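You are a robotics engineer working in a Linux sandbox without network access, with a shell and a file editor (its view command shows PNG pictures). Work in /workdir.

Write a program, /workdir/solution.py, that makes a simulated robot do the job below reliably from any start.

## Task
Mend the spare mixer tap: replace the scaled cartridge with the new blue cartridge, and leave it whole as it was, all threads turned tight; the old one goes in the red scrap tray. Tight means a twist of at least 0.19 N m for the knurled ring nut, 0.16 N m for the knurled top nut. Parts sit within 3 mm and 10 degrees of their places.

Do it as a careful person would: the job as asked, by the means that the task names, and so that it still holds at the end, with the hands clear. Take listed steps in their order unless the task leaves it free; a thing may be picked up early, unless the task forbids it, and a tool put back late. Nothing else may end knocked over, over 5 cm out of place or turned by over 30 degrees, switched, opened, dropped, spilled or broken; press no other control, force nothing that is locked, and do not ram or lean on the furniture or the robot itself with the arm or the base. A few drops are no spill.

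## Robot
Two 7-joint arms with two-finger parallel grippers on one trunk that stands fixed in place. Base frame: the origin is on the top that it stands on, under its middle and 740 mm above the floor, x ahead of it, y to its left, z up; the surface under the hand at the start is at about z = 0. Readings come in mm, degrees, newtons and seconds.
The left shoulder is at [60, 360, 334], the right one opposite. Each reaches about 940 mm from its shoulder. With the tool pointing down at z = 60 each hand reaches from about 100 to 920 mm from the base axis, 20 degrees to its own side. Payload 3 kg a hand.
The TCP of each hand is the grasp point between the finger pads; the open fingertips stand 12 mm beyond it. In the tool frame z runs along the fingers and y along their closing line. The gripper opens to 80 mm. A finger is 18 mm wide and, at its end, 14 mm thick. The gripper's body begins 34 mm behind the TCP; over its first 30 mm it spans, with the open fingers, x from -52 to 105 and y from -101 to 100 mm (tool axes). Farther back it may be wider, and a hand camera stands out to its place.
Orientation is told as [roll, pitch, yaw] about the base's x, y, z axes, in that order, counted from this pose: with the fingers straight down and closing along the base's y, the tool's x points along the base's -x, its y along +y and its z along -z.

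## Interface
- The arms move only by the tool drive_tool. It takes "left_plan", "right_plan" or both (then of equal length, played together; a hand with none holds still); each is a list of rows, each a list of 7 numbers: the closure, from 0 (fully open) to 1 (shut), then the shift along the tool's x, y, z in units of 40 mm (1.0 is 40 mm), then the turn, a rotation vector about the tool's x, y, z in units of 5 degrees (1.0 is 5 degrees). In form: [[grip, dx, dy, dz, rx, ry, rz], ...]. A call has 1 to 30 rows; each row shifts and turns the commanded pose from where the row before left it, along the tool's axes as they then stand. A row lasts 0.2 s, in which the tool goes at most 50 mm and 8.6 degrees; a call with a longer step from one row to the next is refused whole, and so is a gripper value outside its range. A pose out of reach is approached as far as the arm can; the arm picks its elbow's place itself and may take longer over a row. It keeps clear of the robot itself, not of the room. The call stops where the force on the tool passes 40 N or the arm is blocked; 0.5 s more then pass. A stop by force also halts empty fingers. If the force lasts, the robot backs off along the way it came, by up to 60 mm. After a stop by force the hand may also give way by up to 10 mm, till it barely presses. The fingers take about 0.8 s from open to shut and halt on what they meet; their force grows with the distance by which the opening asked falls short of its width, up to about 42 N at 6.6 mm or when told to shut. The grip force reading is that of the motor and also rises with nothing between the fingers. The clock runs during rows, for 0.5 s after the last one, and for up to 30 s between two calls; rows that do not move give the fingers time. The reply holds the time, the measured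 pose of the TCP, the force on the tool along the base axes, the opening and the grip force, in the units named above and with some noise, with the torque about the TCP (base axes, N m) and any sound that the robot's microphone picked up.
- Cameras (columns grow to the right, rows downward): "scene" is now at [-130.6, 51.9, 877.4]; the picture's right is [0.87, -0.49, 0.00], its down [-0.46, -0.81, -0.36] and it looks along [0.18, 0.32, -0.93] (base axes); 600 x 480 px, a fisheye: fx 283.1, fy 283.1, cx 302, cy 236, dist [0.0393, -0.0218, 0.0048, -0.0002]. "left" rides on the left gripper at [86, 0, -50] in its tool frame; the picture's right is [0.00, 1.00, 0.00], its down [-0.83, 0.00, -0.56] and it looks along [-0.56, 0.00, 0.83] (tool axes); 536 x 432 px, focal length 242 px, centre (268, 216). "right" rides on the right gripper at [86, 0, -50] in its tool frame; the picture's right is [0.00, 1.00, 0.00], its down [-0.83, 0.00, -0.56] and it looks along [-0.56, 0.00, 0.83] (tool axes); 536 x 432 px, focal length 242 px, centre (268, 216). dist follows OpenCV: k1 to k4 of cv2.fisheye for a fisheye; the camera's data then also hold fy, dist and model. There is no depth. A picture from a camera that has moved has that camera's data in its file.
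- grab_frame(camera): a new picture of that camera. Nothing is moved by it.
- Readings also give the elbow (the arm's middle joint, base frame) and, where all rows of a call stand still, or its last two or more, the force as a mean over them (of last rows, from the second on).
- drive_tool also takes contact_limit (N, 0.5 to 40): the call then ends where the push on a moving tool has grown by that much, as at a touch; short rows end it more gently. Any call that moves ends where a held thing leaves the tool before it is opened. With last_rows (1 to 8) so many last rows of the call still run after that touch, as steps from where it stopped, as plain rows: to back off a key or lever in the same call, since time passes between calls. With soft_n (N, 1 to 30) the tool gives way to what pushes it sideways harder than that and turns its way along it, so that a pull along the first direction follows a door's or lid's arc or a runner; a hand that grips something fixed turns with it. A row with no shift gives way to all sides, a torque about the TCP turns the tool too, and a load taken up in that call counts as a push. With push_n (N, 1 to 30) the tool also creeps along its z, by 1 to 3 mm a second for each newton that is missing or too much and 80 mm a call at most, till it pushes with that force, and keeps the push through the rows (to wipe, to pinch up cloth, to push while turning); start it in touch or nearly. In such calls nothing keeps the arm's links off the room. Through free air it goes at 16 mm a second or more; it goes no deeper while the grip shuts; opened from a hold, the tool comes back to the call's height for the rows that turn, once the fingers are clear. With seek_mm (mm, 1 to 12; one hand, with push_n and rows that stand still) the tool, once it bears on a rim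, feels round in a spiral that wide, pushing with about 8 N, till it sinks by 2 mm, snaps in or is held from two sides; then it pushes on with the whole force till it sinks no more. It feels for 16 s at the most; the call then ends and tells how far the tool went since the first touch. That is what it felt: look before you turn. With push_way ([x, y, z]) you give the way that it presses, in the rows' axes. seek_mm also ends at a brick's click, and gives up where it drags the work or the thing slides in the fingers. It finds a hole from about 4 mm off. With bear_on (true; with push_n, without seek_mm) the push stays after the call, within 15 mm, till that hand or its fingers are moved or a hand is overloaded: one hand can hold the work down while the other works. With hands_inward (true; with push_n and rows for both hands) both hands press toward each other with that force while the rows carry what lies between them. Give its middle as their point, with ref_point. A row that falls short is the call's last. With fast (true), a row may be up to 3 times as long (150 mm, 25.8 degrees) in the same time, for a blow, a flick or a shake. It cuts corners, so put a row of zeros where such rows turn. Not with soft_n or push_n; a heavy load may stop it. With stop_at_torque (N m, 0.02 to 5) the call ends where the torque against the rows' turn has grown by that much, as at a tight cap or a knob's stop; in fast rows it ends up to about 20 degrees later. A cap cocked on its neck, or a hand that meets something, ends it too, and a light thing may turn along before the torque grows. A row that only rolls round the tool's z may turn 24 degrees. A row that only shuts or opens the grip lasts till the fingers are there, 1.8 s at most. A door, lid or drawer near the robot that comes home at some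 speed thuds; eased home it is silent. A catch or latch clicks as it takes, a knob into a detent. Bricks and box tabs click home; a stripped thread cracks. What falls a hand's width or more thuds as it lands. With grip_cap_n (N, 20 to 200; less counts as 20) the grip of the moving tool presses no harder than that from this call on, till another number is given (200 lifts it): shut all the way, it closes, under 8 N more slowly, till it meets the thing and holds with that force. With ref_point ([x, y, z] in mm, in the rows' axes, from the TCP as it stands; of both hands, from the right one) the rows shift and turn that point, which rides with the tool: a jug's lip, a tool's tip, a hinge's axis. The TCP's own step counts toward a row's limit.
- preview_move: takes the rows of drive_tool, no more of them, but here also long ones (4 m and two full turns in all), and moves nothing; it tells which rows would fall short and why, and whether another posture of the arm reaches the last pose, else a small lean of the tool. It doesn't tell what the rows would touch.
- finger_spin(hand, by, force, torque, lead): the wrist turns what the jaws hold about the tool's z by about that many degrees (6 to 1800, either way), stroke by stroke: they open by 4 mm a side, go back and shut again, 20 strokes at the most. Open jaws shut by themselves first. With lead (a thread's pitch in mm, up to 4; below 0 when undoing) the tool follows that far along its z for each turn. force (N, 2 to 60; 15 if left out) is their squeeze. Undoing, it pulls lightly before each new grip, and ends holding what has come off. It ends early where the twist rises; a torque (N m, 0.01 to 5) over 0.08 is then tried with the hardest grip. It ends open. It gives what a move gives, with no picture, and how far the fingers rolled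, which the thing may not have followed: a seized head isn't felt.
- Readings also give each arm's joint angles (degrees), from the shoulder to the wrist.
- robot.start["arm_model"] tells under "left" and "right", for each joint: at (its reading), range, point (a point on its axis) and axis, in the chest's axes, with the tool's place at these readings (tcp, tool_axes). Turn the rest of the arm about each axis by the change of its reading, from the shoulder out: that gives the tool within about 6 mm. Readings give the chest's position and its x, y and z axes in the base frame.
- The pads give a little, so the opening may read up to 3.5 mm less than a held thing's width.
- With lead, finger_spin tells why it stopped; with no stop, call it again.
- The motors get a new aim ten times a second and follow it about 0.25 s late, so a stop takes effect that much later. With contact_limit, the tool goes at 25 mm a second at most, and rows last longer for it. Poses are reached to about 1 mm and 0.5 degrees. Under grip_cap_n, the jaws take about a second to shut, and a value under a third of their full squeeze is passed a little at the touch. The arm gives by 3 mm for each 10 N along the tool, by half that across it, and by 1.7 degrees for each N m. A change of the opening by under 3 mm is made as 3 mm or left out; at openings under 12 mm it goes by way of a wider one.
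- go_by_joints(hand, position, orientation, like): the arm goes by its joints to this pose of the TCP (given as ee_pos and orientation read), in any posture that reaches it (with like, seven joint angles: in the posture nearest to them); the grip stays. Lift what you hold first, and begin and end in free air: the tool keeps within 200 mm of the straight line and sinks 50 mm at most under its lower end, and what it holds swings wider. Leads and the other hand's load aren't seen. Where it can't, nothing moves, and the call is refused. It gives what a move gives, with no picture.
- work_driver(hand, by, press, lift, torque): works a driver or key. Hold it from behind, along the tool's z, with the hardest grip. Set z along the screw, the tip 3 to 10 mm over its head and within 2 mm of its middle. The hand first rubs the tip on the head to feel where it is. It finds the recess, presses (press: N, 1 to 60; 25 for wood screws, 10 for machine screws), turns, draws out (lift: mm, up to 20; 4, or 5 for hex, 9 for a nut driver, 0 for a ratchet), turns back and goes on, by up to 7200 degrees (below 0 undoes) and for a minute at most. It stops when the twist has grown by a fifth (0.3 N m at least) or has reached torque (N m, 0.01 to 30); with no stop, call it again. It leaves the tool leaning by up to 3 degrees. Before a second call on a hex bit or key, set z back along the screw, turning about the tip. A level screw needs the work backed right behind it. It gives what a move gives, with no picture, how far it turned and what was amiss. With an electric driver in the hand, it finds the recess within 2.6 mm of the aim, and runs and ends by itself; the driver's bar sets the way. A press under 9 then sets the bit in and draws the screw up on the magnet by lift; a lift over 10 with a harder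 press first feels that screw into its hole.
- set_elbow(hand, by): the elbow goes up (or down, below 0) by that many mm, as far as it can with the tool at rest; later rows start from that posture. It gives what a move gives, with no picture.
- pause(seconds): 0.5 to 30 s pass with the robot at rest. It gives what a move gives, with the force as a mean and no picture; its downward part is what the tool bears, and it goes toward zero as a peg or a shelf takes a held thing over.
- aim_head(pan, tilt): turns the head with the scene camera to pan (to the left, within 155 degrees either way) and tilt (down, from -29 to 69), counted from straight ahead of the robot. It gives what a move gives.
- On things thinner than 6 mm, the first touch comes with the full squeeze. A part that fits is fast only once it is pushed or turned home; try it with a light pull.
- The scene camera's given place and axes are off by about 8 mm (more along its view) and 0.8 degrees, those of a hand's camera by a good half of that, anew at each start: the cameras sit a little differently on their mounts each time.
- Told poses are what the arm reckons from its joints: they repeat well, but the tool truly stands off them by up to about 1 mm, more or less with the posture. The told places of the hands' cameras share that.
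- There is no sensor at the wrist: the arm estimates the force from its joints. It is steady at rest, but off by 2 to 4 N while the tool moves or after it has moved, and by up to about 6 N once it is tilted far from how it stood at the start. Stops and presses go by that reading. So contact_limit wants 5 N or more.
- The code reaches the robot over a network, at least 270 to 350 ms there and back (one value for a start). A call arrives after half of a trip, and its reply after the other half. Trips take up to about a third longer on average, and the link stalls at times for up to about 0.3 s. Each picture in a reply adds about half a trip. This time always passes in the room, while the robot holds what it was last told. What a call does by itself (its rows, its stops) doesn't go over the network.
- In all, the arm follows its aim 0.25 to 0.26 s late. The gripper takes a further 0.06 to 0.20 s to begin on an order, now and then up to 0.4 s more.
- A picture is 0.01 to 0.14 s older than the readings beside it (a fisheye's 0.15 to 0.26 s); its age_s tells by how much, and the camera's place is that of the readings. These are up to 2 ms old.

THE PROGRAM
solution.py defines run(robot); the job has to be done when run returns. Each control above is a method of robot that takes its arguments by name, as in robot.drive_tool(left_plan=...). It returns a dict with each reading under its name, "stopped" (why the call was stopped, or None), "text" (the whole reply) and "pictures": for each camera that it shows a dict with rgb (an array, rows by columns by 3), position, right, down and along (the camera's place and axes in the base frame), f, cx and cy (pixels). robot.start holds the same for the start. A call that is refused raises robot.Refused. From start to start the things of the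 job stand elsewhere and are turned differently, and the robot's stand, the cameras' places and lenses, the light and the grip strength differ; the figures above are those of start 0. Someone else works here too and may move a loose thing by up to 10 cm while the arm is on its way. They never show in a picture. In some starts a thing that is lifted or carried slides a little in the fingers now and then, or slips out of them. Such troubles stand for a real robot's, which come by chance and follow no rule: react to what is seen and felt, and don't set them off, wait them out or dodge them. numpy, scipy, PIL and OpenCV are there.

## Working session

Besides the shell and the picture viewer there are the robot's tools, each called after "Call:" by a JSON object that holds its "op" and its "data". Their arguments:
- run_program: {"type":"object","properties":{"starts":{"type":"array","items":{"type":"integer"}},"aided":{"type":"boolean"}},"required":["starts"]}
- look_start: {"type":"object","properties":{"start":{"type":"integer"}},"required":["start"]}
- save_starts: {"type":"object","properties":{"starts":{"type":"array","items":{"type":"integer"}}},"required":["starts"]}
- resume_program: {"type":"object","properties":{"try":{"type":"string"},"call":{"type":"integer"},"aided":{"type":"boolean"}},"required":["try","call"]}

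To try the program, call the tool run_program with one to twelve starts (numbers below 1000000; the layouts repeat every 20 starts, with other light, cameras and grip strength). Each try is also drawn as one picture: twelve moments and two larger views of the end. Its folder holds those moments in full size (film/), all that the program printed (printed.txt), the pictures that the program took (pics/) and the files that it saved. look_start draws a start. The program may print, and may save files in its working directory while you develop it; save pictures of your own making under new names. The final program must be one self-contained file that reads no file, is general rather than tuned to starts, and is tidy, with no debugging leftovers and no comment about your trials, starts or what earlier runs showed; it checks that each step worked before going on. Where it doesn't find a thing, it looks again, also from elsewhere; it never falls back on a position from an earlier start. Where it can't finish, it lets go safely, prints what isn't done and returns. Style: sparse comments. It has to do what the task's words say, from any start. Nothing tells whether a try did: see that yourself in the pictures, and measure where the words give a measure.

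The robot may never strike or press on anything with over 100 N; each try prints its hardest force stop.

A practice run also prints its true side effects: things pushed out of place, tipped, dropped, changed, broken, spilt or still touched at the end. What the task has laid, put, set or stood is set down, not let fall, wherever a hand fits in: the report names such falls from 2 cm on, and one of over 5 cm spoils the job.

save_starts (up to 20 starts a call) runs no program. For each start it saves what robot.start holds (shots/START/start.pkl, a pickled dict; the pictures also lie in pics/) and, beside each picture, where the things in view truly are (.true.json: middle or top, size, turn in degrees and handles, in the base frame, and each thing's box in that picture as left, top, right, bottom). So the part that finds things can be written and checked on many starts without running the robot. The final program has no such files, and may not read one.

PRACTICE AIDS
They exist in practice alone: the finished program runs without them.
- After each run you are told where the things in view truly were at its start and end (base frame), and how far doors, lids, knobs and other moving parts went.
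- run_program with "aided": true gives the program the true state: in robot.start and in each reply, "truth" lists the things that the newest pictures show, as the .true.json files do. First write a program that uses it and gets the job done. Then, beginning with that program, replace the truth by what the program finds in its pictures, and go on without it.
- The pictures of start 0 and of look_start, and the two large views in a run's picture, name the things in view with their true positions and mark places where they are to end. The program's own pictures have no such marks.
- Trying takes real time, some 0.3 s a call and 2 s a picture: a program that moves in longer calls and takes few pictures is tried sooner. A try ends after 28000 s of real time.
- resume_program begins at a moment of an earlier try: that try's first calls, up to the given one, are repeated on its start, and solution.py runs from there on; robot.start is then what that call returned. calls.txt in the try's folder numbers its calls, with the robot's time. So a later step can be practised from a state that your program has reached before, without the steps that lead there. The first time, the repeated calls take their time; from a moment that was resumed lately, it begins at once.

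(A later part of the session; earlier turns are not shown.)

```bash
cd /workdir && cat t43.py; python3 t43.py 051_start1059 424 425 426 427 428 429 430 431 2>&1 | cut -c1-420; python3 t43.py 050_start1038 191 192 193 194 195 196 197 198 199 200 201 2>&1 | cut -c1-420; grep -n "top nut" runs/051_start1059/notes.txt
```

```text
import sys
from lg import *
d,D=load(sys.argv[1]); L=D['log']
for i in map(int,sys.argv[2:]):
    e=L[i]; r=e['reply']
    print(i,e['call'],e['stack'][-4:])
    for s in('left','right'):
        if s+'_plan' in e['kw'] or e['kw'].get('hand')==s:
            if 'clock' in r: print('  ',r[s+'_ee_pos'],r[s+'_orientation'],r[s+'_joint angles'])
            if s+'_plan' in e['kw']: print('   rows',len(e['kw'][s+'_plan']),np.round(e['kw'][s+'_plan'][-1],2))
    print('  ',extra(r)[:400])
print(D['start']['arm_model']['left']['range'] if 'start' in D else D.keys())
424 drive_tool ['install:top nut', 'fit_on:top nut', 'settle', 'drive']
   [281.0, 44.9, 169.3] [0.0, 0.4, -30.6] [72.9, 1.4, -11.5, 144.6, 1.3, 34.1, 90.9]
   rows 4 [1. 0. 0. 0. 0. 0. 0.]
   
425 drive_tool ['install:top nut', 'fit_on:top nut', 'settle', 'drive']
   [282.2, 46.1, 169.0] [0.0, 0.4, -30.6] [72.8, 1.6, -11.5, 144.3, 1.3, 34.1, 90.8]
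   rows 4 [1. 0. 0. 0. 0. 0. 0.]
   
426 grab_frame ['install:top nut', 'fit_on:top nut', 'note:top nut']
   taken
427 drive_tool ['lower:top nut', 'feel', 'move', 'drive']
   [281.4, 45.1, 152.7] [-0.5, 0.4, -30.6] [72.6, 3.9, -11.2, 144.5, 2.3, 32.2, 90.2]
   rows 11 [ 1.  -0.   0.   0.1  0.   0.  -0. ]
   stopped in row 10 (right hand): the force on the tool passed its limit at 40 N (the readings are from after the stop); the commanded pose is now the measured one
428 drive_tool ['install:top nut', 'fit_on:top nut', 'open', 'drive']
   [281.4, 45.1, 152.6] [-0.5, 0.4, -30.6] [72.6, 3.9, -11.2, 144.5, 2.2, 32.2, 90.2]
   rows 1 [0.6 0.  0.  0.  0.  0.  0. ]
   
429 drive_tool ['install:top nut', 'fit_on:top nut', 'move', 'drive']
   [280.8, 44.7, 174.7] [0.0, 0.6, -30.6] [72.4, 0.6, -11.1, 144.5, 1.3, 35.0, 90.8]
   rows 1 [ 0.6  0.  -0.  -0.6 -0.1 -0.  -0. ]
   
430 drive_tool ['screw:top nut', 'over_tap', 'move', 'drive']
   [281.4, 45.7, 175.2] [-0.1, 0.6, -30.6] [72.4, 0.6, -11.0, 144.3, 1.3, 35.1, 90.9]
   rows 1 [ 0.6 -0.   0.  -0.  -0.   0.  -0. ]
   
431 drive_tool ['make_fast:top nut', 'screw:top nut', 'over_tap', 'drive']
   [281.4, 45.6, 175.1] [0.0, 0.6, -30.6] [72.3, 0.6, -11.1, 144.3, 1.3, 35.1, 90.9]
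   rows 1 [0.6 0.  0.  0.  0.  0.  0. ]
   
[[-164.0, 164.0], [-99.0, 99.0], [-164.0, 164.0], [6.0, 174.0], [-164.0, 164.0], [-33.0, 179.0], [-209.0, 119.0]]
191 drive_tool ['unscrew:ring nut', 'feel', 'move', 'drive']
   [231.5, -5.3, 128.9] [-0.4, 0.0, -124.0] [37.0, -1.9, 27.7, 157.5, 3.1, 24.1, -174.3]
   rows 4 [ 1.   0.  -0.  -0.1  0.   0.   0. ]
   stopped in row 4 (right hand): the held thing left the tool; the commanded pose is now the measured one
192 drive_tool ['unscrew:ring nut', 'regrip:ring nut', 'settle', 'drive']
   [231.9, -4.6, 110.8] [0.0, 0.2, -27.8] [44.0, 2.0, 19.8, 157.2, -1.5, 20.9, 93.0]
   rows 17 [0.3 0.  0.  0.  0.  0.  0. ]
   
193 drive_tool ['unscrew:ring nut', 'regrip:ring nut', 'shut:ring nut', 'drive']
   [231.8, -4.8, 110.7] [-0.1, 0.1, -27.8] [44.0, 2.0, 19.8, 157.2, -1.5, 21.0, 93.0]
   rows 1 [1. 0. 0. 0. 0. 0. 0.]
   
194 drive_tool ['remove:ring nut', 'unscrew:ring nut', 'drive']
   [232.2, -4.8, 111.2] [-0.5, 0.9, 8.9] [42.3, 2.1, 21.4, 156.7, -0.9, 22.4, 55.6]
   rows 14 [1. 0. 0. 0. 0. 0. 0.]
   stopped in row 4 (right hand): the force on the tool passed its limit at 40 N (the readings are from after the stop); the commanded pose is now the measured one
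195 drive_tool ['remove:ring nut', 'unscrew:ring nut', 'drive']
   [232.1, -4.7, 114.2] [-0.6, 0.9, 9.0] [42.3, 1.5, 21.6, 156.7, -0.4, 22.9, 55.3]
   rows 4 [1. 0. 0. 0. 0. 0. 0.]
   
196 drive_tool ['unscrew:ring nut', 'feel', 'move', 'drive']
   [232.3, -5.2, 128.5] [-0.1, 0.7, 9.0] [42.5, -1.6, 21.9, 157.1, 2.6, 24.9, 53.1]
   rows 4 [ 1.   0.  -0.  -0.1 -0.  -0.  -0. ]
   
197 grab_frame ['remove:ring nut', 'unscrew:ring nut', 'hold:ring nut', 'note:ring nut']
   taken
198 drive_tool ['remove:ring nut', 'clear_tap:ring nut', 'move', 'drive']
   [232.1, -5.4, 172.5] [-0.1, 0.7, 9.0] [43.4, -9.8, 21.8, 156.4, 7.4, 33.3, 49.6]
   rows 1 [ 1.   0.   0.  -1.1  0.  -0.  -0. ]
   
199 preview_move ['lay_aside:ring nut', 'arrives', 'course', 'can']
   rows 16 [ 1.  -0.  -0.   0.6  0.   0.   0. ]
   every row is in reach
200 drive_tool ['lay_aside:ring nut', 'arrives', 'follow', 'drive']
   [291.5, 138.8, 125.2] [-0.1, 1.0, 179.5] [61.3, 18.8, 3.8, 127.9, -3.9, 32.9, -111.3]
   rows 30 [ 1.   0.2 -0.5  0.6  0.   0.  -0. ]
   
201 drive_tool ['lay_aside:ring nut', 'arrives', 'follow', 'drive']
   [319.2, 209.6, 99.8] [-0.2, 1.1, 180.0] [61.5, 31.7, 4.3, 110.7, -5.3, 37.1, -110.6]
   rows 2 [ 1.   0.3 -0.9  0.2  0.  -0.  -0. ]
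   
[[-164.0, 164.0], [-99.0, 99.0], [-164.0, 164.0], [6.0, 174.0], [-164.0, 164.0], [-33.0, 179.0], [-209.0, 119.0]]
5:81 standing top nut 1.0
7:110 hold top nut r at[281.8  45.3 169.4] lean0 w22.7 inhand[-0.1  0.3  6.4] tilt0 
8:116 carry top nut r at[180.5  70.1  74.4] lean-0 w22.7 inhand[-0.5  0.   7.4] tilt0 
9:118 down top nut 0.9
10:122 spy top nut v1 0.77p0e[-3.8  1.5] moved1 tilt0
61:404 spy top nut v2 1.70p0e[-0.7  0.9] 0.50p0e[ 36.4 -37.7] 0.46p0e[58.6 40.8] moved1 tilt0
62:405 choice top nut 0 [20 15 10  5] (np.int64(345), 0.10000000000000002, 0, 16)
63:411 spy top nut v1 0.87p0e[-3.4  1.6] moved1 tilt0
64:417 hold top nut r at[180.2  70.7  14.2] lean0 w22.7 inhand[-1.  -0.4  6.2] tilt0 
65:427 carry top nut r at[282.2  46.1 169. ] lean0 w22.7 inhand[-0.8  0.3  7. ] tilt0 
66:428 lower top nut h1.1 d[-0.2 -0.4] F[ 0.2 -0.5 -0.7] 
69:472 standing top nut -0.4
```

Call:
{"op": "run_program", "data": {"starts": [1060,1062,1064,1067,1068,1070,1073,1075,1078,1082,1087,1093], "aided": true}}

```text
start 1060: the program ran to its end; ended at 892 s after 496 calls; force stops 0; side effects: none; picture: runs/052_start1060/film.png
truly, at the start (base frame, mm): blue cartridge middle [309.0, 180.0, 36.0], turned 177.0 degrees; loose chrome lever middle [232.0, 35.0, 125.0], turned -90.0 degrees; chrome dome middle [232.0, -5.0, 103.0], turned -90.0 degrees; knurled top nut middle [232.0, -5.0, 141.0], turned -90.0 degrees; mend scrap top [88.0, 142.0, 4.0], turned 17.0 degrees; vent tube middle [412.0, -143.0, 51.0], turned 90.0 degrees; tap leaflet middle [520.0, 120.0, 133.0], turned -94.0 degrees; vent tube middle [412.0, -205.0, 51.0], turned 90.0 degrees; vent tube middle [412.0, -267.0, 51.0], turned 90.0 degrees; pan support middle [297.0,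 550.0, 22.0], turned -70.0 degrees; green baby bottle middle [307.0, -150.0, 55.0], turned -70.0 degrees; vent stand middle [412.0, -205.0, 23.0], turned -90.0 degrees; yellow baby bottle middle [307.0, -233.0, 55.0], turned -50.0 degrees
truly, at the end (base frame, mm): loose chrome lever middle [232.0, 34.0, 125.0], turned -90.0 degrees; chrome dome middle [232.0, -5.0, 103.0], turned -90.0 degrees; knurled top nut middle [232.0, -5.0, 141.0], turned 128.0 degrees; scaled cartridge middle [88.0, 139.0, 40.0], turned -49.0 degrees; mend scrap top [88.0, 142.0, 4.0], turned 17.0 degrees; red scrap tray middle [88.0, 142.0, 13.0], turned 17.0 degrees; yellow hood middle [197.0, -143.0, 23.0], turned 90.0 degrees; tap leaflet middle [520.0, 120.0, 133.0], turned -94.0 degrees
The tap is mended.

start 1062: the program ran to its end; ended at 852 s after 475 calls; force stops 0; side effects: feed pink collar was pushed out of place; picture: runs/052_start1062/film.png
truly, at the start (base frame, mm): loose chrome lever middle [282.0, 385.0, 125.0], turned -90.0 degrees; chrome dome middle [282.0, 345.0, 103.0], turned -90.0 degrees; knurled top nut middle [282.0, 345.0, 141.0], turned -90.0 degrees; mend scrap top [282.0, 585.0, 4.0], turned -90.0 degrees; vent tube middle [462.0, 83.0, 51.0], turned 90.0 degrees; vent tube middle [462.0, 145.0, 51.0], turned 90.0 degrees; baby bottle leaflet middle [631.0, -105.0, 133.0], turned -90.0 degrees; vent tube middle [462.0, 207.0, 51.0], turned 90.0 degrees; tap leaflet middle [628.0, 493.0, 133.0], turned -90.0 degrees; yellow baby bottle middle [357.0, 117.0, 55.0], turned -50.0 degrees; vent stand middle [462.0, 145.0, 23.0], turned -90.0 degrees; bottle holder middle [357.0, -105.0, 16.0], turned -90.0 degrees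; green baby bottle middle [357.0, 200.0, 55.0], turned -70.0 degrees; red scrap tray middle [282.0, 585.0, 13.0], turned -90.0 degrees; green hood middle [247.0, -27.0, 23.0], turned 90.0 degrees; teat middle [247.0, 51.0, 19.0], turned 90.0 degrees
truly, at the end (base frame, mm): blue cartridge middle [281.0, 345.0, 107.0], turned -90.0 degrees; loose chrome lever middle [208.0, 123.0, 8.0], turned 24.0 degrees; knurled ring nut middle [282.0, 345.0, 100.0], turned -117.0 degrees; chrome dome middle [282.0, 345.0, 103.0], turned -87.0 degrees; knurled top nut middle [189.0, 41.0, 8.0], turned -10.0 degrees; scaled cartridge middle [279.0, 588.0, 40.0], turned -45.0 degrees; mend scrap top [282.0, 585.0, 4.0], turned -90.0 degrees; yellow hood middle [247.0, 207.0, 23.0], turned 90.0 degrees; teat middle [247.0, 51.0, 19.0], turned 90.0 degrees; pink collar middle [297.0, 119.0, 10.0], turned 70.0 degrees; green hood middle [247.0, -27.0, 23.0], turned 90.0 degrees; yellow baby bottle middle [357.0, 117.0, 55.0], turned -50.0 degrees; green baby bottle middle [357.0, 200.0, 55.0], turned -70.0 degrees; teat middle [247.0, -105.0, 19.0], turned 90.0 degrees; vent tube middle [462.0, 83.0, 51.0], turned 90.0 degrees; vent stand middle [462.0, 145.0, 23.0], turned -90.0 degrees
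Stopped: the lever was not found. Not done: fitting the lever; fitting the top nut; setting the lever straight; seeing the old cartridge into the tray

start 1064: the program ran to its end; ended at 905 s after 512 calls; force stops 0; side effects: none; picture: runs/052_start1064/film.png
truly, at the start (base frame, mm): blue cartridge middle [370.0, 187.0, 36.0], turned 107.0 degrees; loose chrome lever middle [282.0, 135.0, 125.0], turned -90.0 degrees; chrome dome middle [282.0, 95.0, 103.0], turned -90.0 degrees; knurled top nut middle [282.0, 95.0, 141.0], turned -90.0 degrees; mend scrap top [198.0, 279.0, 4.0], turned 81.0 degrees; vent tube middle [462.0, -43.0, 51.0], turned 90.0 degrees; tap leaflet middle [616.0, 197.0, 133.0], turned -88.0 degrees; vent tube middle [462.0, -105.0, 51.0], turned 90.0 degrees; green baby bottle middle [357.0, -50.0, 55.0], turned -70.0 degrees; pan support middle [347.0, 650.0, 22.0], turned -70.0 degrees; vent tube middle [462.0, -167.0, 51.0], turned 90.0 degrees; vent stand middle [462.0, -105.0, 23.0], turned -90.0 degrees; yellow baby bottle middle [357.0, -133.0, 55.0], turned -50.0 degrees
truly, at the end (base frame, mm): loose chrome lever middle [282.0, 134.0, 125.0], turned -90.0 degrees; chrome dome middle [282.0, 95.0, 103.0], turned -91.0 degrees; knurled top nut middle [282.0, 95.0, 141.0], turned 128.0 degrees; scaled cartridge middle [216.0, 275.0, 40.0], turned -32.0 degrees; mend scrap top [198.0, 279.0, 4.0], turned 81.0 degrees; red scrap tray middle [198.0, 279.0, 13.0], turned 81.0 degrees; tap leaflet middle [616.0, 197.0, 133.0], turned -88.0 degrees; pan support middle [347.0, 650.0, 22.0], turned -70.0 degrees; coffee pot ring middle [172.0, 660.0, 6.0], turned 90.0 degrees; yellow hood middle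 [247.0, -43.0, 23.0], turned 90.0 degrees; green baby bottle middle [357.0, -50.0, 55.0], turned -70.0 degrees
The tap is mended.

start 1067: the program ran to its end; ended at 1045 s after 577 calls; force stops 0; side effects: none; picture: runs/052_start1067/film.png
truly, at the start (base frame, mm): blue cartridge middle [384.0, 281.0, 36.0], turned 162.0 degrees; loose chrome lever middle [282.0, 385.0, 125.0], turned -90.0 degrees; chrome dome middle [282.0, 345.0, 103.0], turned -90.0 degrees; knurled top nut middle [282.0, 345.0, 141.0], turned -90.0 degrees; baby bottle leaflet middle [631.0, -105.0, 133.0], turned -90.0 degrees; vent tube middle [462.0, 83.0, 51.0], turned 90.0 degrees; vent tube middle [462.0, 145.0, 51.0], turned 90.0 degrees; tap leaflet middle [560.0, 505.0, 133.0], turned -81.0 degrees; vent tube middle [462.0, 207.0, 51.0], turned 90.0 degrees; vent stand middle [462.0, 145.0, 23.0], turned -90.0 degrees; yellow baby bottle middle [357.0, 117.0, 55.0], turned -50.0 degrees
truly, at the end (base frame, mm): loose chrome lever middle [282.0, 384.0, 125.0], turned -90.0 degrees; chrome dome middle [282.0, 345.0, 103.0], turned -89.0 degrees; knurled top nut middle [282.0, 345.0, 141.0], turned 123.0 degrees; scaled cartridge middle [208.0, 569.0, 40.0], turned -27.0 degrees; red scrap tray middle [208.0, 570.0, 13.0], turned 87.0 degrees; coffee pot ring middle [172.0, 910.0, 6.0], turned 90.0 degrees; pan support middle [347.0, 900.0, 22.0], turned -70.0 degrees; baby bottle leaflet middle [631.0, -105.0, 133.0], turned -90.0 degrees; tap leaflet middle [560.0, 505.0, 133.0], turned -81.0 degrees; pink baby bottle middle [357.0, -330.0, 55.0], turned -90.0 degrees; bottle holder middle [357.0, -105.0, 16.0], turned -90.0 degrees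; vent tube middle [462.0, 83.0, 51.0], turned 90.0 degrees
The tap is mended.

start 1068: the program ran to its end; ended at 1115 s after 637 calls; force stops 0; side effects: none; picture: runs/052_start1068/film.png
truly, at the start (base frame, mm): blue cartridge middle [103.0, 178.0, 36.0], turned -69.0 degrees; loose chrome lever middle [232.0, 85.0, 125.0], turned -90.0 degrees; chrome dome middle [232.0, 45.0, 103.0], turned -90.0 degrees; knurled top nut middle [232.0, 45.0, 141.0], turned -90.0 degrees; mend scrap top [232.0, 285.0, 4.0], turned -90.0 degrees; vent tube middle [412.0, -93.0, 51.0], turned 90.0 degrees; tap leaflet middle [472.0, 177.0, 133.0], turned -103.0 degrees; pan support middle [297.0, 600.0, 22.0], turned -70.0 degrees; vent tube middle [412.0, -155.0, 51.0], turned 90.0 degrees; vent tube middle [412.0, -217.0, 51.0], turned 90.0 degrees; vent stand middle [412.0, -155.0, 23.0], turned -90.0 degrees; green baby bottle middle [307.0, -100.0, 55.0], turned -70.0 degrees; yellow baby bottle middle [307.0, -183.0, 55.0], turned -50.0 degrees
truly, at the end (base frame, mm): loose chrome lever middle [232.0, 84.0, 125.0], turned -90.0 degrees; chrome dome middle [232.0, 45.0, 103.0], turned -90.0 degrees; knurled top nut middle [232.0, 45.0, 141.0], turned 106.0 degrees; scaled cartridge middle [231.0, 282.0, 40.0], turned -45.0 degrees; mend scrap top [232.0, 285.0, 4.0], turned -90.0 degrees; red scrap tray middle [232.0, 285.0, 13.0], turned -90.0 degrees; tap leaflet middle [472.0, 177.0, 133.0], turned -103.0 degrees; pan support middle [297.0, 600.0, 22.0], turned -70.0 degrees; coffee pot ring middle [122.0, 610.0, 6.0], turned 90.0 degrees
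The tap is mended.

start 1070: the program ran to its end; ended at 1138 s after 656 calls; force stops 0; side effects: none; picture: runs/052_start1070/film.png
truly, at the start (base frame, mm): blue cartridge middle [199.0, 222.0, 36.0], turned -51.0 degrees; loose chrome lever middle [232.0, 135.0, 125.0], turned -90.0 degrees; chrome dome middle [232.0, 95.0, 103.0], turned -90.0 degrees; knurled top nut middle [232.0, 95.0, 141.0], turned -90.0 degrees; mend scrap top [232.0, 335.0, 4.0], turned -90.0 degrees; vent tube middle [412.0, -43.0, 51.0], turned 90.0 degrees; tap leaflet middle [580.0, 278.0, 133.0], turned -89.0 degrees; vent tube middle [412.0, -105.0, 51.0], turned 90.0 degrees; vent tube middle [412.0, -167.0, 51.0], turned 90.0 degrees; vent stand middle [412.0, -105.0, 23.0], turned -90.0 degrees; green baby bottle middle [307.0, -50.0, 55.0], turned -70.0 degrees; pan support middle [297.0, 650.0, 22.0], turned -70.0 degrees; yellow baby bottle middle [307.0, -133.0, 55.0], turned -50.0 degrees
truly, at the end (base frame, mm): loose chrome lever middle [231.0, 134.0, 125.0], turned -89.0 degrees; chrome dome middle [232.0, 95.0, 103.0], turned -90.0 degrees; knurled top nut middle [232.0, 95.0, 141.0], turned 144.0 degrees; scaled cartridge middle [247.0, 332.0, 40.0], turned -22.0 degrees; mend scrap top [232.0, 335.0, 4.0], turned -90.0 degrees; red scrap tray middle [232.0, 335.0, 13.0], turned -90.0 degrees; tap leaflet middle [580.0, 278.0, 133.0], turned -89.0 degrees; pan support middle [297.0, 650.0, 22.0], turned -70.0 degrees; coffee pot ring middle [122.0, 660.0, 6.0], turned 90.0 degrees
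The tap is mended.

start 1073: the program ran to its end; ended at 1084 s after 570 calls; force stops 0; side effects: none; picture: runs/052_start1073/film.png
truly, at the start (base frame, mm): loose chrome lever middle [282.0, 385.0, 125.0], turned -90.0 degrees; chrome dome middle [282.0, 345.0, 103.0], turned -90.0 degrees; knurled top nut middle [282.0, 345.0, 141.0], turned -90.0 degrees; vent tube middle [462.0, 83.0, 51.0], turned 90.0 degrees; vent tube middle [462.0, 145.0, 51.0], turned 90.0 degrees; tap leaflet middle [512.0, 494.0, 133.0], turned -75.0 degrees; vent tube middle [462.0, 207.0, 51.0], turned 90.0 degrees; yellow baby bottle middle [357.0, 117.0, 55.0], turned -50.0 degrees; vent stand middle [462.0, 145.0, 23.0], turned -90.0 degrees; baby bottle leaflet middle [631.0, -105.0, 133.0], turned -90.0 degrees; green baby bottle middle [357.0, 200.0, 55.0], turned -70.0 degrees; bottle holder middle [357.0, -105.0, 16.0], turned -90.0 degrees; red scrap tray middle [282.0, 585.0, 13.0], turned -90.0 degrees; green hood middle [247.0, -27.0, 23.0], turned 90.0 degrees; teat middle [247.0, 51.0, 19.0], turned 90.0 degrees; pink collar middle [247.0, 129.0, 10.0], turned 90.0 degrees
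truly, at the end (base frame, mm): loose chrome lever middle [282.0, 384.0, 125.0], turned -90.0 degrees; chrome dome middle [282.0, 345.0, 103.0], turned -90.0 degrees; knurled top nut middle [282.0, 345.0, 141.0], turned 122.0 degrees; scaled cartridge middle [283.0, 586.0, 40.0], turned 52.0 degrees; red scrap tray middle [282.0, 585.0, 13.0], turned -90.0 degrees; coffee pot ring middle [172.0, 910.0, 6.0], turned 90.0 degrees; pan support middle [347.0, 900.0, 22.0], turned -70.0 degrees; tap leaflet middle [512.0, 494.0, 133.0], turned -75.0 degrees; baby bottle leaflet middle [631.0, -105.0, 133.0], turned -90.0 degrees; pink baby bottle middle [357.0, -330.0, 55.0], turned -90.0 degrees; bottle holder middle [357.0, -105.0, 16.0], turned -90.0 degrees; vent tube middle [462.0, 83.0, 51.0], turned 90.0 degrees
The tap is mended.

start 1075: the program ran to its end; ended at 882 s after 522 calls; force stops 0; side effects: none; picture: runs/052_start1075/film.png
truly, at the start (base frame, mm): blue cartridge middle [332.0, 225.0, 36.0], turned -28.0 degrees; loose chrome lever middle [282.0, 135.0, 125.0], turned -90.0 degrees; chrome dome middle [282.0, 95.0, 103.0], turned -90.0 degrees; knurled top nut middle [282.0, 95.0, 141.0], turned -90.0 degrees; mend scrap top [282.0, 335.0, 4.0], turned -90.0 degrees; vent tube middle [462.0, -43.0, 51.0], turned 90.0 degrees; tap leaflet middle [612.0, 122.0, 133.0], turned -90.0 degrees; vent tube middle [462.0, -105.0, 51.0], turned 90.0 degrees; green baby bottle middle [357.0, -50.0, 55.0], turned -70.0 degrees; vent tube middle [462.0, -167.0, 51.0], turned 90.0 degrees; pan support middle [347.0, 650.0, 22.0], turned -70.0 degrees; vent stand middle [462.0, -105.0, 23.0], turned -90.0 degrees; yellow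 baby bottle middle [357.0, -133.0, 55.0], turned -50.0 degrees; red scrap tray middle [282.0, 335.0, 13.0], turned -90.0 degrees; yellow hood middle [247.0, -43.0, 23.0], turned 90.0 degrees
truly, at the end (base frame, mm): loose chrome lever middle [282.0, 134.0, 125.0], turned -91.0 degrees; chrome dome middle [282.0, 95.0, 103.0], turned -90.0 degrees; knurled top nut middle [282.0, 95.0, 141.0], turned 29.0 degrees; scaled cartridge middle [280.0, 333.0, 40.0], turned -97.0 degrees; mend scrap top [282.0, 335.0, 4.0], turned -90.0 degrees; red scrap tray middle [282.0, 335.0, 13.0], turned -90.0 degrees; pan support middle [347.0, 650.0, 22.0], turned -70.0 degrees; tap leaflet middle [612.0, 122.0, 133.0], turned -90.0 degrees; coffee pot ring middle [172.0, 660.0, 6.0], turned 90.0 degrees
The tap is mended.

start 1078: the program ran to its end; ended at 967 s after 580 calls; force stops 0; side effects: none; picture: runs/052_start1078/film.png
truly, at the start (base frame, mm): blue cartridge middle [228.0, 262.0, 36.0], turned -125.0 degrees; loose chrome lever middle [232.0, 35.0, 125.0], turned -90.0 degrees; chrome dome middle [232.0, -5.0, 103.0], turned -90.0 degrees; knurled top nut middle [232.0, -5.0, 141.0], turned -90.0 degrees; mend scrap top [212.0, 157.0, 4.0], turned -4.0 degrees; tap leaflet middle [562.0, 29.0, 133.0], turned -88.0 degrees; vent tube middle [412.0, -143.0, 51.0], turned 90.0 degrees; vent tube middle [412.0, -205.0, 51.0], turned 90.0 degrees; vent tube middle [412.0, -267.0, 51.0], turned 90.0 degrees; vent stand middle [412.0, -205.0, 23.0], turned -90.0 degrees; green baby bottle middle [307.0, -150.0, 55.0], turned -70.0 degrees; yellow baby bottle middle [307.0, -233.0, 55.0], turned -50.0 degrees; pan support middle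 [297.0, 550.0, 22.0], turned -70.0 degrees
truly, at the end (base frame, mm): loose chrome lever middle [231.0, 34.0, 125.0], turned -89.0 degrees; chrome dome middle [232.0, -5.0, 103.0], turned -96.0 degrees; knurled top nut middle [232.0, -5.0, 141.0], turned -29.0 degrees; scaled cartridge middle [188.0, 172.0, 40.0], turned -48.0 degrees; mend scrap top [212.0, 157.0, 4.0], turned -4.0 degrees; red scrap tray middle [212.0, 157.0, 13.0], turned -4.0 degrees; tap leaflet middle [562.0, 29.0, 133.0], turned -88.0 degrees; pan support middle [297.0, 550.0, 22.0], turned -70.0 degrees; green baby bottle middle [307.0, -150.0, 55.0], turned -70.0 degrees; yellow hood middle [197.0, -143.0, 23.0], turned 90.0 degrees; coffee pot ring middle [122.0, 560.0, 6.0], turned 90.0 degrees; vent tube middle [412.0, -143.0, 51.0], turned 90.0 degrees
The tap is mended.

start 1082: the program ran to its end; ended at 1066 s after 624 calls; force stops 0; side effects: none; picture: runs/052_start1082/film.png
truly, at the start (base frame, mm): loose chrome lever middle [282.0, 385.0, 125.0], turned -90.0 degrees; chrome dome middle [282.0, 345.0, 103.0], turned -90.0 degrees; knurled top nut middle [282.0, 345.0, 141.0], turned -90.0 degrees; mend scrap top [282.0, 585.0, 4.0], turned -90.0 degrees; vent tube middle [462.0, 83.0, 51.0], turned 90.0 degrees; vent tube middle [462.0, 145.0, 51.0], turned 90.0 degrees; tap leaflet middle [628.0, 493.0, 133.0], turned -90.0 degrees; vent tube middle [462.0, 207.0, 51.0], turned 90.0 degrees; baby bottle leaflet middle [631.0, -105.0, 133.0], turned -90.0 degrees; vent stand middle [462.0, 145.0, 23.0], turned -90.0 degrees; yellow baby bottle middle [357.0, 117.0, 55.0], turned -50.0 degrees; green baby bottle middle [357.0, 200.0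, 55.0], turned -70.0 degrees; red scrap tray middle [282.0, 585.0, 13.0], turned -90.0 degrees; bottle holder middle [357.0, -105.0, 16.0], turned -90.0 degrees
truly, at the end (base frame, mm): loose chrome lever middle [282.0, 384.0, 125.0], turned -91.0 degrees; chrome dome middle [282.0, 345.0, 103.0], turned -89.0 degrees; knurled top nut middle [282.0, 345.0, 141.0], turned 120.0 degrees; scaled cartridge middle [284.0, 582.0, 40.0], turned -38.0 degrees; red scrap tray middle [282.0, 585.0, 13.0], turned -90.0 degrees; coffee pot ring middle [172.0, 910.0, 6.0], turned 90.0 degrees; pan support middle [347.0, 900.0, 22.0], turned -70.0 degrees; baby bottle leaflet middle [631.0, -105.0, 133.0], turned -90.0 degrees; pink baby bottle middle [357.0, -330.0, 55.0], turned -90.0 degrees; bottle holder middle [357.0, -105.0, 16.0], turned -90.0 degrees; vent tube middle [462.0, 83.0, 51.0], turned 90.0 degrees; tap leaflet middle [628.0, 493.0, 133.0], turned -90.0 degrees
The tap is mended.

start 1087: the program ran to its end; ended at 1058 s after 638 calls; force stops 0; side effects: none; picture: runs/052_start1087/film.png
truly, at the start (base frame, mm): blue cartridge middle [384.0, 281.0, 36.0], turned 162.0 degrees; loose chrome lever middle [282.0, 385.0, 125.0], turned -90.0 degrees; chrome dome middle [282.0, 345.0, 103.0], turned -90.0 degrees; knurled top nut middle [282.0, 345.0, 141.0], turned -90.0 degrees; vent tube middle [462.0, 83.0, 51.0], turned 90.0 degrees; vent tube middle [462.0, 145.0, 51.0], turned 90.0 degrees; baby bottle leaflet middle [631.0, -105.0, 133.0], turned -90.0 degrees; vent tube middle [462.0, 207.0, 51.0], turned 90.0 degrees; vent stand middle [462.0, 145.0, 23.0], turned -90.0 degrees; tap leaflet middle [560.0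, 505.0, 133.0], turned -81.0 degrees; yellow baby bottle middle [357.0, 117.0, 55.0], turned -50.0 degrees; green baby bottle middle [357.0, 200.0, 55.0], turned -70.0 degrees; bottle holder middle [357.0, -105.0, 16.0], turned -90.0 degrees
truly, at the end (base frame, mm): loose chrome lever middle [282.0, 384.0, 125.0], turned -91.0 degrees; chrome dome middle [282.0, 345.0, 103.0], turned -88.0 degrees; knurled top nut middle [282.0, 345.0, 141.0], turned 17.0 degrees; scaled cartridge middle [208.0, 571.0, 40.0], turned -19.0 degrees; red scrap tray middle [208.0, 570.0, 13.0], turned 87.0 degrees; coffee pot ring middle [172.0, 910.0, 6.0], turned 90.0 degrees; pan support middle [347.0, 900.0, 22.0], turned -70.0 degrees; baby bottle leaflet middle [631.0, -105.0, 133.0], turned -90.0 degrees; tap leaflet middle [560.0, 505.0, 133.0], turned -81.0 degrees; pink baby bottle middle [357.0, -330.0, 55.0], turned -90.0 degrees; bottle holder middle [357.0, -105.0, 16.0], turned -90.0 degrees; vent tube middle [462.0, 83.0, 51.0], turned 90.0 degrees
The tap is mended.

start 1093: the program ran to its end; ended at 1048 s after 605 calls; force stops 0; side effects: none; picture: runs/052_start1093/film.png
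truly, at the start (base frame, mm): loose chrome lever middle [282.0, 385.0, 125.0], turned -90.0 degrees; chrome dome middle [282.0, 345.0, 103.0], turned -90.0 degrees; knurled top nut middle [282.0, 345.0, 141.0], turned -90.0 degrees; mend scrap top [282.0, 585.0, 4.0], turned -90.0 degrees; vent tube middle [462.0, 83.0, 51.0], turned 90.0 degrees; vent tube middle [462.0, 145.0, 51.0], turned 90.0 degrees; baby bottle leaflet middle [631.0, -105.0, 133.0], turned -90.0 degrees; vent tube middle [462.0, 207.0, 51.0], turned 90.0 degrees; yellow baby bottle middle [357.0, 117.0, 55.0], turned -50.0 degrees; vent stand middle [462.0, 145.0, 23.0], turned -90.0 degrees; tap leaflet middle [512.0, 494.0, 133.0], turned -75.0 degrees; bottle holder middle [357.0, -105.0, 16.0], turned -90.0 degrees; green baby bottle middle [357.0, 200.0, 55.0], turned -70.0 degrees; green hood middle [247.0, -27.0, 23.0], turned 90.0 degrees; teat middle [247.0, 51.0, 19.0], turned 90.0 degrees; red scrap tray middle [282.0, 585.0, 13.0], turned -90.0 degrees
truly, at the end (base frame, mm): loose chrome lever middle [283.0, 384.0, 125.0], turned -91.0 degrees; chrome dome middle [282.0, 345.0, 103.0], turned -87.0 degrees; knurled top nut middle [282.0, 345.0, 141.0], turned 132.0 degrees; scaled cartridge middle [281.0, 584.0, 40.0], turned -58.0 degrees; red scrap tray middle [282.0, 585.0, 13.0], turned -90.0 degrees; coffee pot ring middle [172.0, 910.0, 6.0], turned 90.0 degrees; tap leaflet middle [512.0, 494.0, 133.0], turned -75.0 degrees; pan support middle [347.0, 900.0, 22.0], turned -70.0 degrees; baby bottle leaflet middle [631.0, -105.0, 133.0], turned -90.0 degrees; pink baby bottle middle [357.0, -330.0, 55.0], turned -90.0 degrees; bottle holder middle [357.0, -105.0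, 16.0], turned -90.0 degrees; vent tube middle [462.0, 83.0, 51.0], turned 90.0 degrees
The tap is mended.
```

```bash
cd /workdir && cut -c1-200 runs/052_start1062/notes.txt | tail -50; for s in 1075 1078 1087 1070 1068; do echo == $s; grep -n -E "lever|top nut|torque|bar" runs/052_start$s/notes.txt | tail -22 | cut -c1-190; done
```

```text
318 carry ring nut r at[281.8 345.4 169.3] lean0 w45.1 inhand[-0.3 -0.3  7.3] tilt0 
319 lower ring nut h-0.2 d[ 0.5 -0.4] F[-0.6  0.1  1.7] 
345 torque [False, False, True] 42.26
351 torque [True, True, True] -169.93
357 torque [True, True, True] -170.23
362 standing ring nut -0.0
364 choice dome 0 [20 15 10  5] (np.int64(240), 0.09999999999999999, 0, 16)
373 spy dome v1 1.28p0e[0.1 0.3] moved1 tilt0
378 hold dome r at[430.3 301.   21.9] lean0 w50.4 inhand[-1.   0.2  7.9] tilt0 
386 carry dome r at[281.4 345.5 176.6] lean0 w50.4 inhand[-0.7 -0.3  8.6] tilt0 
388 lower dome h0.0 d[-0.6  0.5] F[-0.7 -1.3  3.9] 
395 press dome h15.8 d[0.1 0.6] F[-3.8 -8.8 22.2] heard: snap
395 standing dome -0.8
397 choice lever 0 [20 15 10  5] (np.int64(180), 0.2, 0, 16)
403 spy lever v1 1.17p0e[-0.3 -0. ] moved0 tilt0
403 bar 180 err 0 0.67
408 hold lever r at[173.1 129.8  14.3] lean0 w37.2 inhand[-0.1 -0.2  6.3] tilt0 
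413 dropped lever r at[173.1 129.6 122.4] lean-0 w0.0 inhand[ 72.  -10.1 114. ] tilt0 
419 spy lever v1 1.07p0e[ 55.6 -23.8] 0.84p180e[ 56.8 -23.8] 0.82p180e[ 56.1 -16.1] moved72 tilt0
419 bar 346 err 142 0.33
419 bar 12 err 168 0.32
419 bar 8 err 164 0.32
425 spy lever v2 0.80p0e[ 55.6 -23.8] 0.65p180e[ 56.8 -23.8] 0.62p180e[ 56.1 -16.1] moved72 tilt0
425 bar 170 err -34 0.23
425 bar 166 err -38 0.24
431 spy lever v3 0.89p0e[ 53.8 -24.5] 0.72p180e[ 55.2 -16.6] 0.65p180e[ 52.8 -25.4] moved72 tilt0
431 bar 185 err -19 0.26
431 bar 175 err -29 0.28
437 spy lever v4 0.97p0e[ 53.4 -24.4] 0.77p180e[ 51.9 -25.5] 0.46p0e[ 61.3 168.2] moved72 tilt0
437 bar 185 err -19 0.24
437 bar 161 err -43 0.25
443 spy lever v5 0.99p0e[ 53.1 -24.6] 0.80p180e[ 56.3 -17.7] 0.79p180e[ 51.5 -25.6] moved72 tilt0
443 bar 162 err -42 0.28
443 bar 190 err -14 0.26
443 bar 161 err -43 0.27
450 spy lever v1 1.08p0e[ 55.6 -24.2] 0.85p180e[ 56.  -26.1] 0.50p0e[ 63.  169.4] moved72 tilt0
450 bar 166 err -38 0.29
450 bar 348 err 144 0.30
456 spy lever v2 0.81p0e[ 55.6 -24.2] 0.65p180e[ 56.  -26.1] 0.50p0e[  1.3 167. ] moved72 tilt0
456 bar 166 err -38 0.25
456 bar 162 err -42 0.23
462 spy lever v3 0.92p0e[ 55.2 -24.2] 0.74p180e[ 56.4 -17.5] 0.47p0e[-73.2 -33.9] moved72 tilt0
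462 bar 165 err -39 0.25
462 bar 171 err -33 0.24
468 spy lever v4 0.97p0e[ 52.1 -24.7] 0.82p180e[ 55.9 -17. ] 0.45p0e[ 61.6 167.7] moved72 tilt0
468 bar 185 err -19 0.23
468 bar 170 err -34 0.24
474 spy lever v5 0.99p0e[ 51.3 -24.5] 0.84p180e[ 57.  -18.1] 0.44p0e[ 61.4 167.7] moved72 tilt0
474 bar 161 err -43 0.26
474 bar 190 err -14 0.26
== 1075
13:145 down lever -0.6
14:149 spy lever v1 1.39p0e[ 0.5 -0.4] moved1 tilt0
15:149 bar 226 err 1 0.80
45:345 torque [True, True, True] -30.19
46:351 torque [True, True, True] -147.99
55:390 choice lever 0 [20 15 10  5] (np.int64(225), -0.10000000000000002, 0, 16)
56:396 spy lever v1 1.44p0e[ 0.8 -0.7] moved1 tilt0
57:396 bar 226 err 1 0.82
58:400 hold lever r at[160.2 110.6  14.7] lean-0 w37.2 inhand[ 0.5 -1.1  6.7] tilt0 
59:410 carry lever r at[282.6  94.9 170.2] lean-0 w37.2 inhand[-0.1  0.6  7.2] tilt0 
60:411 lower lever h0.3 d[0.  1.1] F[ 1.7 -2.6  0.5] 
61:417 standing lever -0.2
62:432 spy top nut v2 1.72p0e[ 0.6 -0.3] 0.52p0e[52.3  0.2] 0.36p0e[  52.7 -111.3] moved1 tilt0
63:433 choice top nut 0 [20 15 10  5] (np.int64(15), 0.0, 0, 16)
64:439 spy top nut v1 1.04p0e[2.1 0.1] 0.06p0e[-14.3  14.7] moved1 tilt0
65:445 hold top nut r at[189.3 159.6  14.5] lean0 w22.8 inhand[0.2 0.4 6.5] tilt0 
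66:453 carry top nut r at[282.   94.7 169.6] lean0 w22.8 inhand[0.1 0.3 6.6] tilt0 
67:454 lower top nut h-0.3 d[-0.2  0.3] F[ 0.9 -0.1  0.2] 
68:484 torque [True, True, True] 15.01
69:490 torque [True, True, True] -5.29
70:495 standing top nut 0.0
71:508 bar 89 err 0 0.81
== 1078
53:389 spy lever v1 1.44p0e[0.7 0.6] moved1 tilt0
54:389 bar 30 err -1 0.66
55:395 hold lever r at[341.5 -10.7  14.3] lean-0 w37.4 inhand[ 1.1 -0.4  6.3] tilt0 
56:406 carry lever r at[231.5  -4.6 169.1] lean-0 w37.4 inhand[ 1.5 -0.9  9.1] tilt4 
57:407 lower lever h1.3 d[0.1 0.8] F[0.5 1.  0.5] 
58:413 standing lever -0.2
59:426 spy top nut v2 1.81p0e[-1.1 -0.2] 0.42p0e[-110.7  -20.1] 0.33p0e[ 21.3 -14.1] moved0 tilt0
60:427 choice top nut 0 [20 15 10  5] (np.int64(0), 0.0, 0, 16)
61:433 spy top nut v1 0.98p0e[-4.6 -0.1] 0.05p0e[ 13.1 -13.7] moved1 tilt0
62:450 spy top nut v2 0.39p0e[-139.5   58.4] 0.30p0e[-149.7   58.9] 0.30p0e[-111.7  -19.9] moved84 tilt0
63:456 spy top nut v3 1.07p0e[-1.1 -0.4] 0.84p180e[-1.4 -0.6] 0.62p0e[-206.   123.2] moved84 tilt0
64:469 spy top nut v2 1.37p0e[-0.7  0.8] 0.99p180e[-1.1  0.4] 0.18p0e[ 22.6 -16.4] moved1 tilt0
65:481 spy top nut v2 1.81p0e[-0.9  0.6] moved1 tilt0
66:482 choice top nut 0 [20 15 10  5] (np.float64(161.60004039875753), 30, 0, 16)
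67:488 spy top nut v1 1.26p0e[-0.2  0.6] 0.05p0e[-16.1 -14.3] 0.05p0e[13.7 15.6] moved1 tilt0
68:493 hold top nut r at[408.1   1.5  17.1] lean30 w22.9 inhand[-3.7  0.2  8.4] tilt0 
69:502 carry top nut r at[231.9  -4.5 172.4] lean30 w22.9 inhand[-5.  -0.4  8. ] tilt0 
70:503 lower top nut h-0.4 d[ 0.3 -0. ] F[ 1.4  0.  -0.1] 
71:538 torque [True, True, True] 7.65
72:546 torque [True, True, True] 7.45
73:551 standing top nut -0.5
74:564 bar 90 err -1 0.69
== 1087
56:454 spy lever v1 0.01p0e[103.9   3.5] 0.00p0e[ 76.7 -25.5] 0.00p0e[73.7 -7.5] moved89 tilt0
57:466 spy lever v2 1.06p0e[0.4 0.1] 0.61p0e[-36.1  -7.2] 0.28p0e[ -2.4 -23.4] moved89 tilt0
58:466 bar 180 err 1 0.82
59:477 spy lever v2 1.22p0e[ 0.6 -0.7] 0.52p0e[-12.4  -1.9] 0.39p0e[-24.5 -26. ] moved0 tilt0
60:477 bar 178 err -1 0.58
61:478 choice lever 0 [20 15 10  5] (np.float64(207.7660911776977), 0, 0, 16)
62:484 spy lever v1 1.24p0e[ 0.3 -0.3] moved1 tilt0
63:484 bar 180 err 1 0.64
64:489 hold lever r at[ 92.1 102.   14.9] lean0 w37.0 inhand[-0.4  0.6  6.9] tilt0 
65:499 carry lever r at[281.7 345.7 169.5] lean0 w37.2 inhand[-0.4  0.2  6.5] tilt0 
66:500 lower lever h0.0 d[-0.   0.3] F[-0.2 -0.1  0.2] 
67:506 standing lever -0.5
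68:520 spy top nut v2 1.47p0e[ 0.9 -0.2] 0.27p0e[118.9 121.2] 0.23p0e[124.2  83.7] moved1 tilt0
69:523 choice top nut 0 [20 15 10  5] (np.int64(45), 0.2, 0, 16)
70:532 spy top nut v1 1.16p0e[1.9 0.6] 0.45p0e[-8.3 -7. ] 0.07p0e[-13.6  15.7] moved1 tilt0
71:537 hold top nut r at[122.2 160.5  14.1] lean0 w22.7 inhand[ 0.5 -0.2  6.1] tilt0 
73:555 carry top nut r at[281.9 345.3 169.4] lean0 w22.7 inhand[ 0.7 -0.6  6.4] tilt1 
74:556 lower top nut h-0.1 d[0.2 0.1] F[-0.3  0.4 -1.2] 
75:588 torque [True, True, True] -6.11
76:594 torque [True, True, True] -2.11
77:599 standing top nut 0.0
78:619 bar 89 err -0 0.74
== 1070
76:486 choice top nut 0 [20 15 10  5] (np.int64(0), -0.2, 0, 16)
77:492 spy top nut v1 1.08p0e[ 0.8 -0.1] 0.23p0e[ 12.8 -12.5] moved1 tilt0
78:510 spy top nut v2 0.97p0e[-0.3  0.2] 0.35p0e[  26.3 -164.9] 0.28p0e[  67.3 -166.1] moved78 tilt0
79:524 spy top nut v2 1.62p0e[-1.  -0.3] 0.15p0e[ 22.  -26.3] 0.14p0e[ 5.8 22.8] moved0 tilt0
80:524 choice top nut 0 [20 15 10  5] None
81:524 choice top nut 0 [  0  -5 -10] None
82:526 draw_out top nut ((14, 23.3, -6), (0, -5, -10), (np.float64(351.49925265957313), 0, 0, 8), (array([350., 110.,  14.]), np.int64(165)))
83:532 spy top nut v1 0.89p0e[-1.8  0.4] moved1 tilt0
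84:538 hold top nut r at[157.6 215.1  14.8] lean-0 w22.8 inhand[-5.5 -0.3  6.8] tilt0 
85:545 carry top nut r at[349.4 109.9  73.2] lean-0 w22.8 inhand[-6.7 -0.3  8.2] tilt0 
86:547 down top nut 0.6
87:551 spy top nut v1 1.10p0e[-0.6 -0.2] 0.51p0e[-11.2   2.9] 0.21p0e[-15.  -11.3] moved1 tilt0
88:563 spy top nut v2 1.66p0e[-0.4 -0.3] 0.41p0e[-68.   47.2] 0.41p0e[-46.3  16.5] moved1 tilt0
89:564 choice top nut 0 [20 15 10  5] (np.float64(157.00015521988342), 0, 0, 16)
90:570 spy top nut v1 1.08p0e[-0.5 -0.2] moved1 tilt0
91:576 hold top nut r at[342.6 111.8  13.2] lean0 w23.0 inhand[ 0.3 -0.4  5.2] tilt0 
92:587 carry top nut r at[231.7  94.9 168.5] lean1 w23.0 inhand[-0.3  0.2  5.5] tilt0 
93:588 lower top nut h0.0 d[-0.1 -0. ] F[-1.3  1.2  0.9] 
94:618 torque [True, True, True] -10.36
95:624 torque [True, True, True] -11.06
96:629 standing top nut -0.2
97:642 bar 92 err 1 0.77
== 1068
64:413 lower lever h13.3 d[0.3 0.4] F[-1.5 -2.9  0.6] 
65:414 seek lever h-0.0 d[-0.1  0. ] F[ 1.  -1.   1.9] the right tool went since the first touch: [-0.4, -0.5, -13.1] | stopped in row 2 (right hand): it sank and bears again, or is held fro
66:416 lower lever h0.2 d[-0.2 -0.1] F[ 0.9 -1.4  1.6] 
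67:422 standing lever -0.3
68:441 spy top nut v2 1.69p0e[-0.4  1. ] 0.31p0e[-51.7 124.1] 0.30p0e[-32.6 123.7] moved1 tilt0
69:445 choice top nut 0 [20 15 10  5] (np.int64(0), -0.2, 0, 16)
70:451 spy top nut v1 0.16p0e[ 76.6 -37.1] 0.05p0e[ 90.6 -51. ] 0.01p0e[ 68.6 -38. ] moved85 tilt0
71:469 spy top nut v2 0.96p0e[0.2 1. ] 0.35p0e[25.1 91.2] 0.35p0e[43.2 86.6] moved85 tilt0
72:481 spy top nut v2 1.61p0e[0.7 0.6] 0.15p0e[-13.5 -23.2] 0.11p0e[23.3 16. ] moved1 tilt0
73:487 choice top nut 0 [20 15 10  5] (np.float64(466.3005609143058), -15, 0, 16)
74:494 spy top nut v1 0.90p0e[0.4 1.1] 0.38p0e[-4.9 15.5] 0.03p0e[-14.5 -15.1] moved1 tilt0
75:500 hold top nut r at[266.1 416.7  15.9] lean-15 w22.8 inhand[1.8 0.  7.7] tilt0 
76:516 carry top nut r at[231.4  43.8 171. ] lean-15 w22.8 inhand[2.1 0.4 7.7] tilt0 
77:517 lower top nut h-0.1 d[-0.4 -0.7] F[-0.9 -1.2  0.4] 
78:554 torque [False, False, False] 87.12
79:562 torque [True, True, True] -8.38
80:568 torque [False, False, True] 83.42
81:574 torque [True, True, True] -7.88
82:582 torque [True, True, True] -7.28
83:587 standing top nut -0.4
84:600 bar 92 err 0 0.79
85:623 bar 90 err 0 0.77
```

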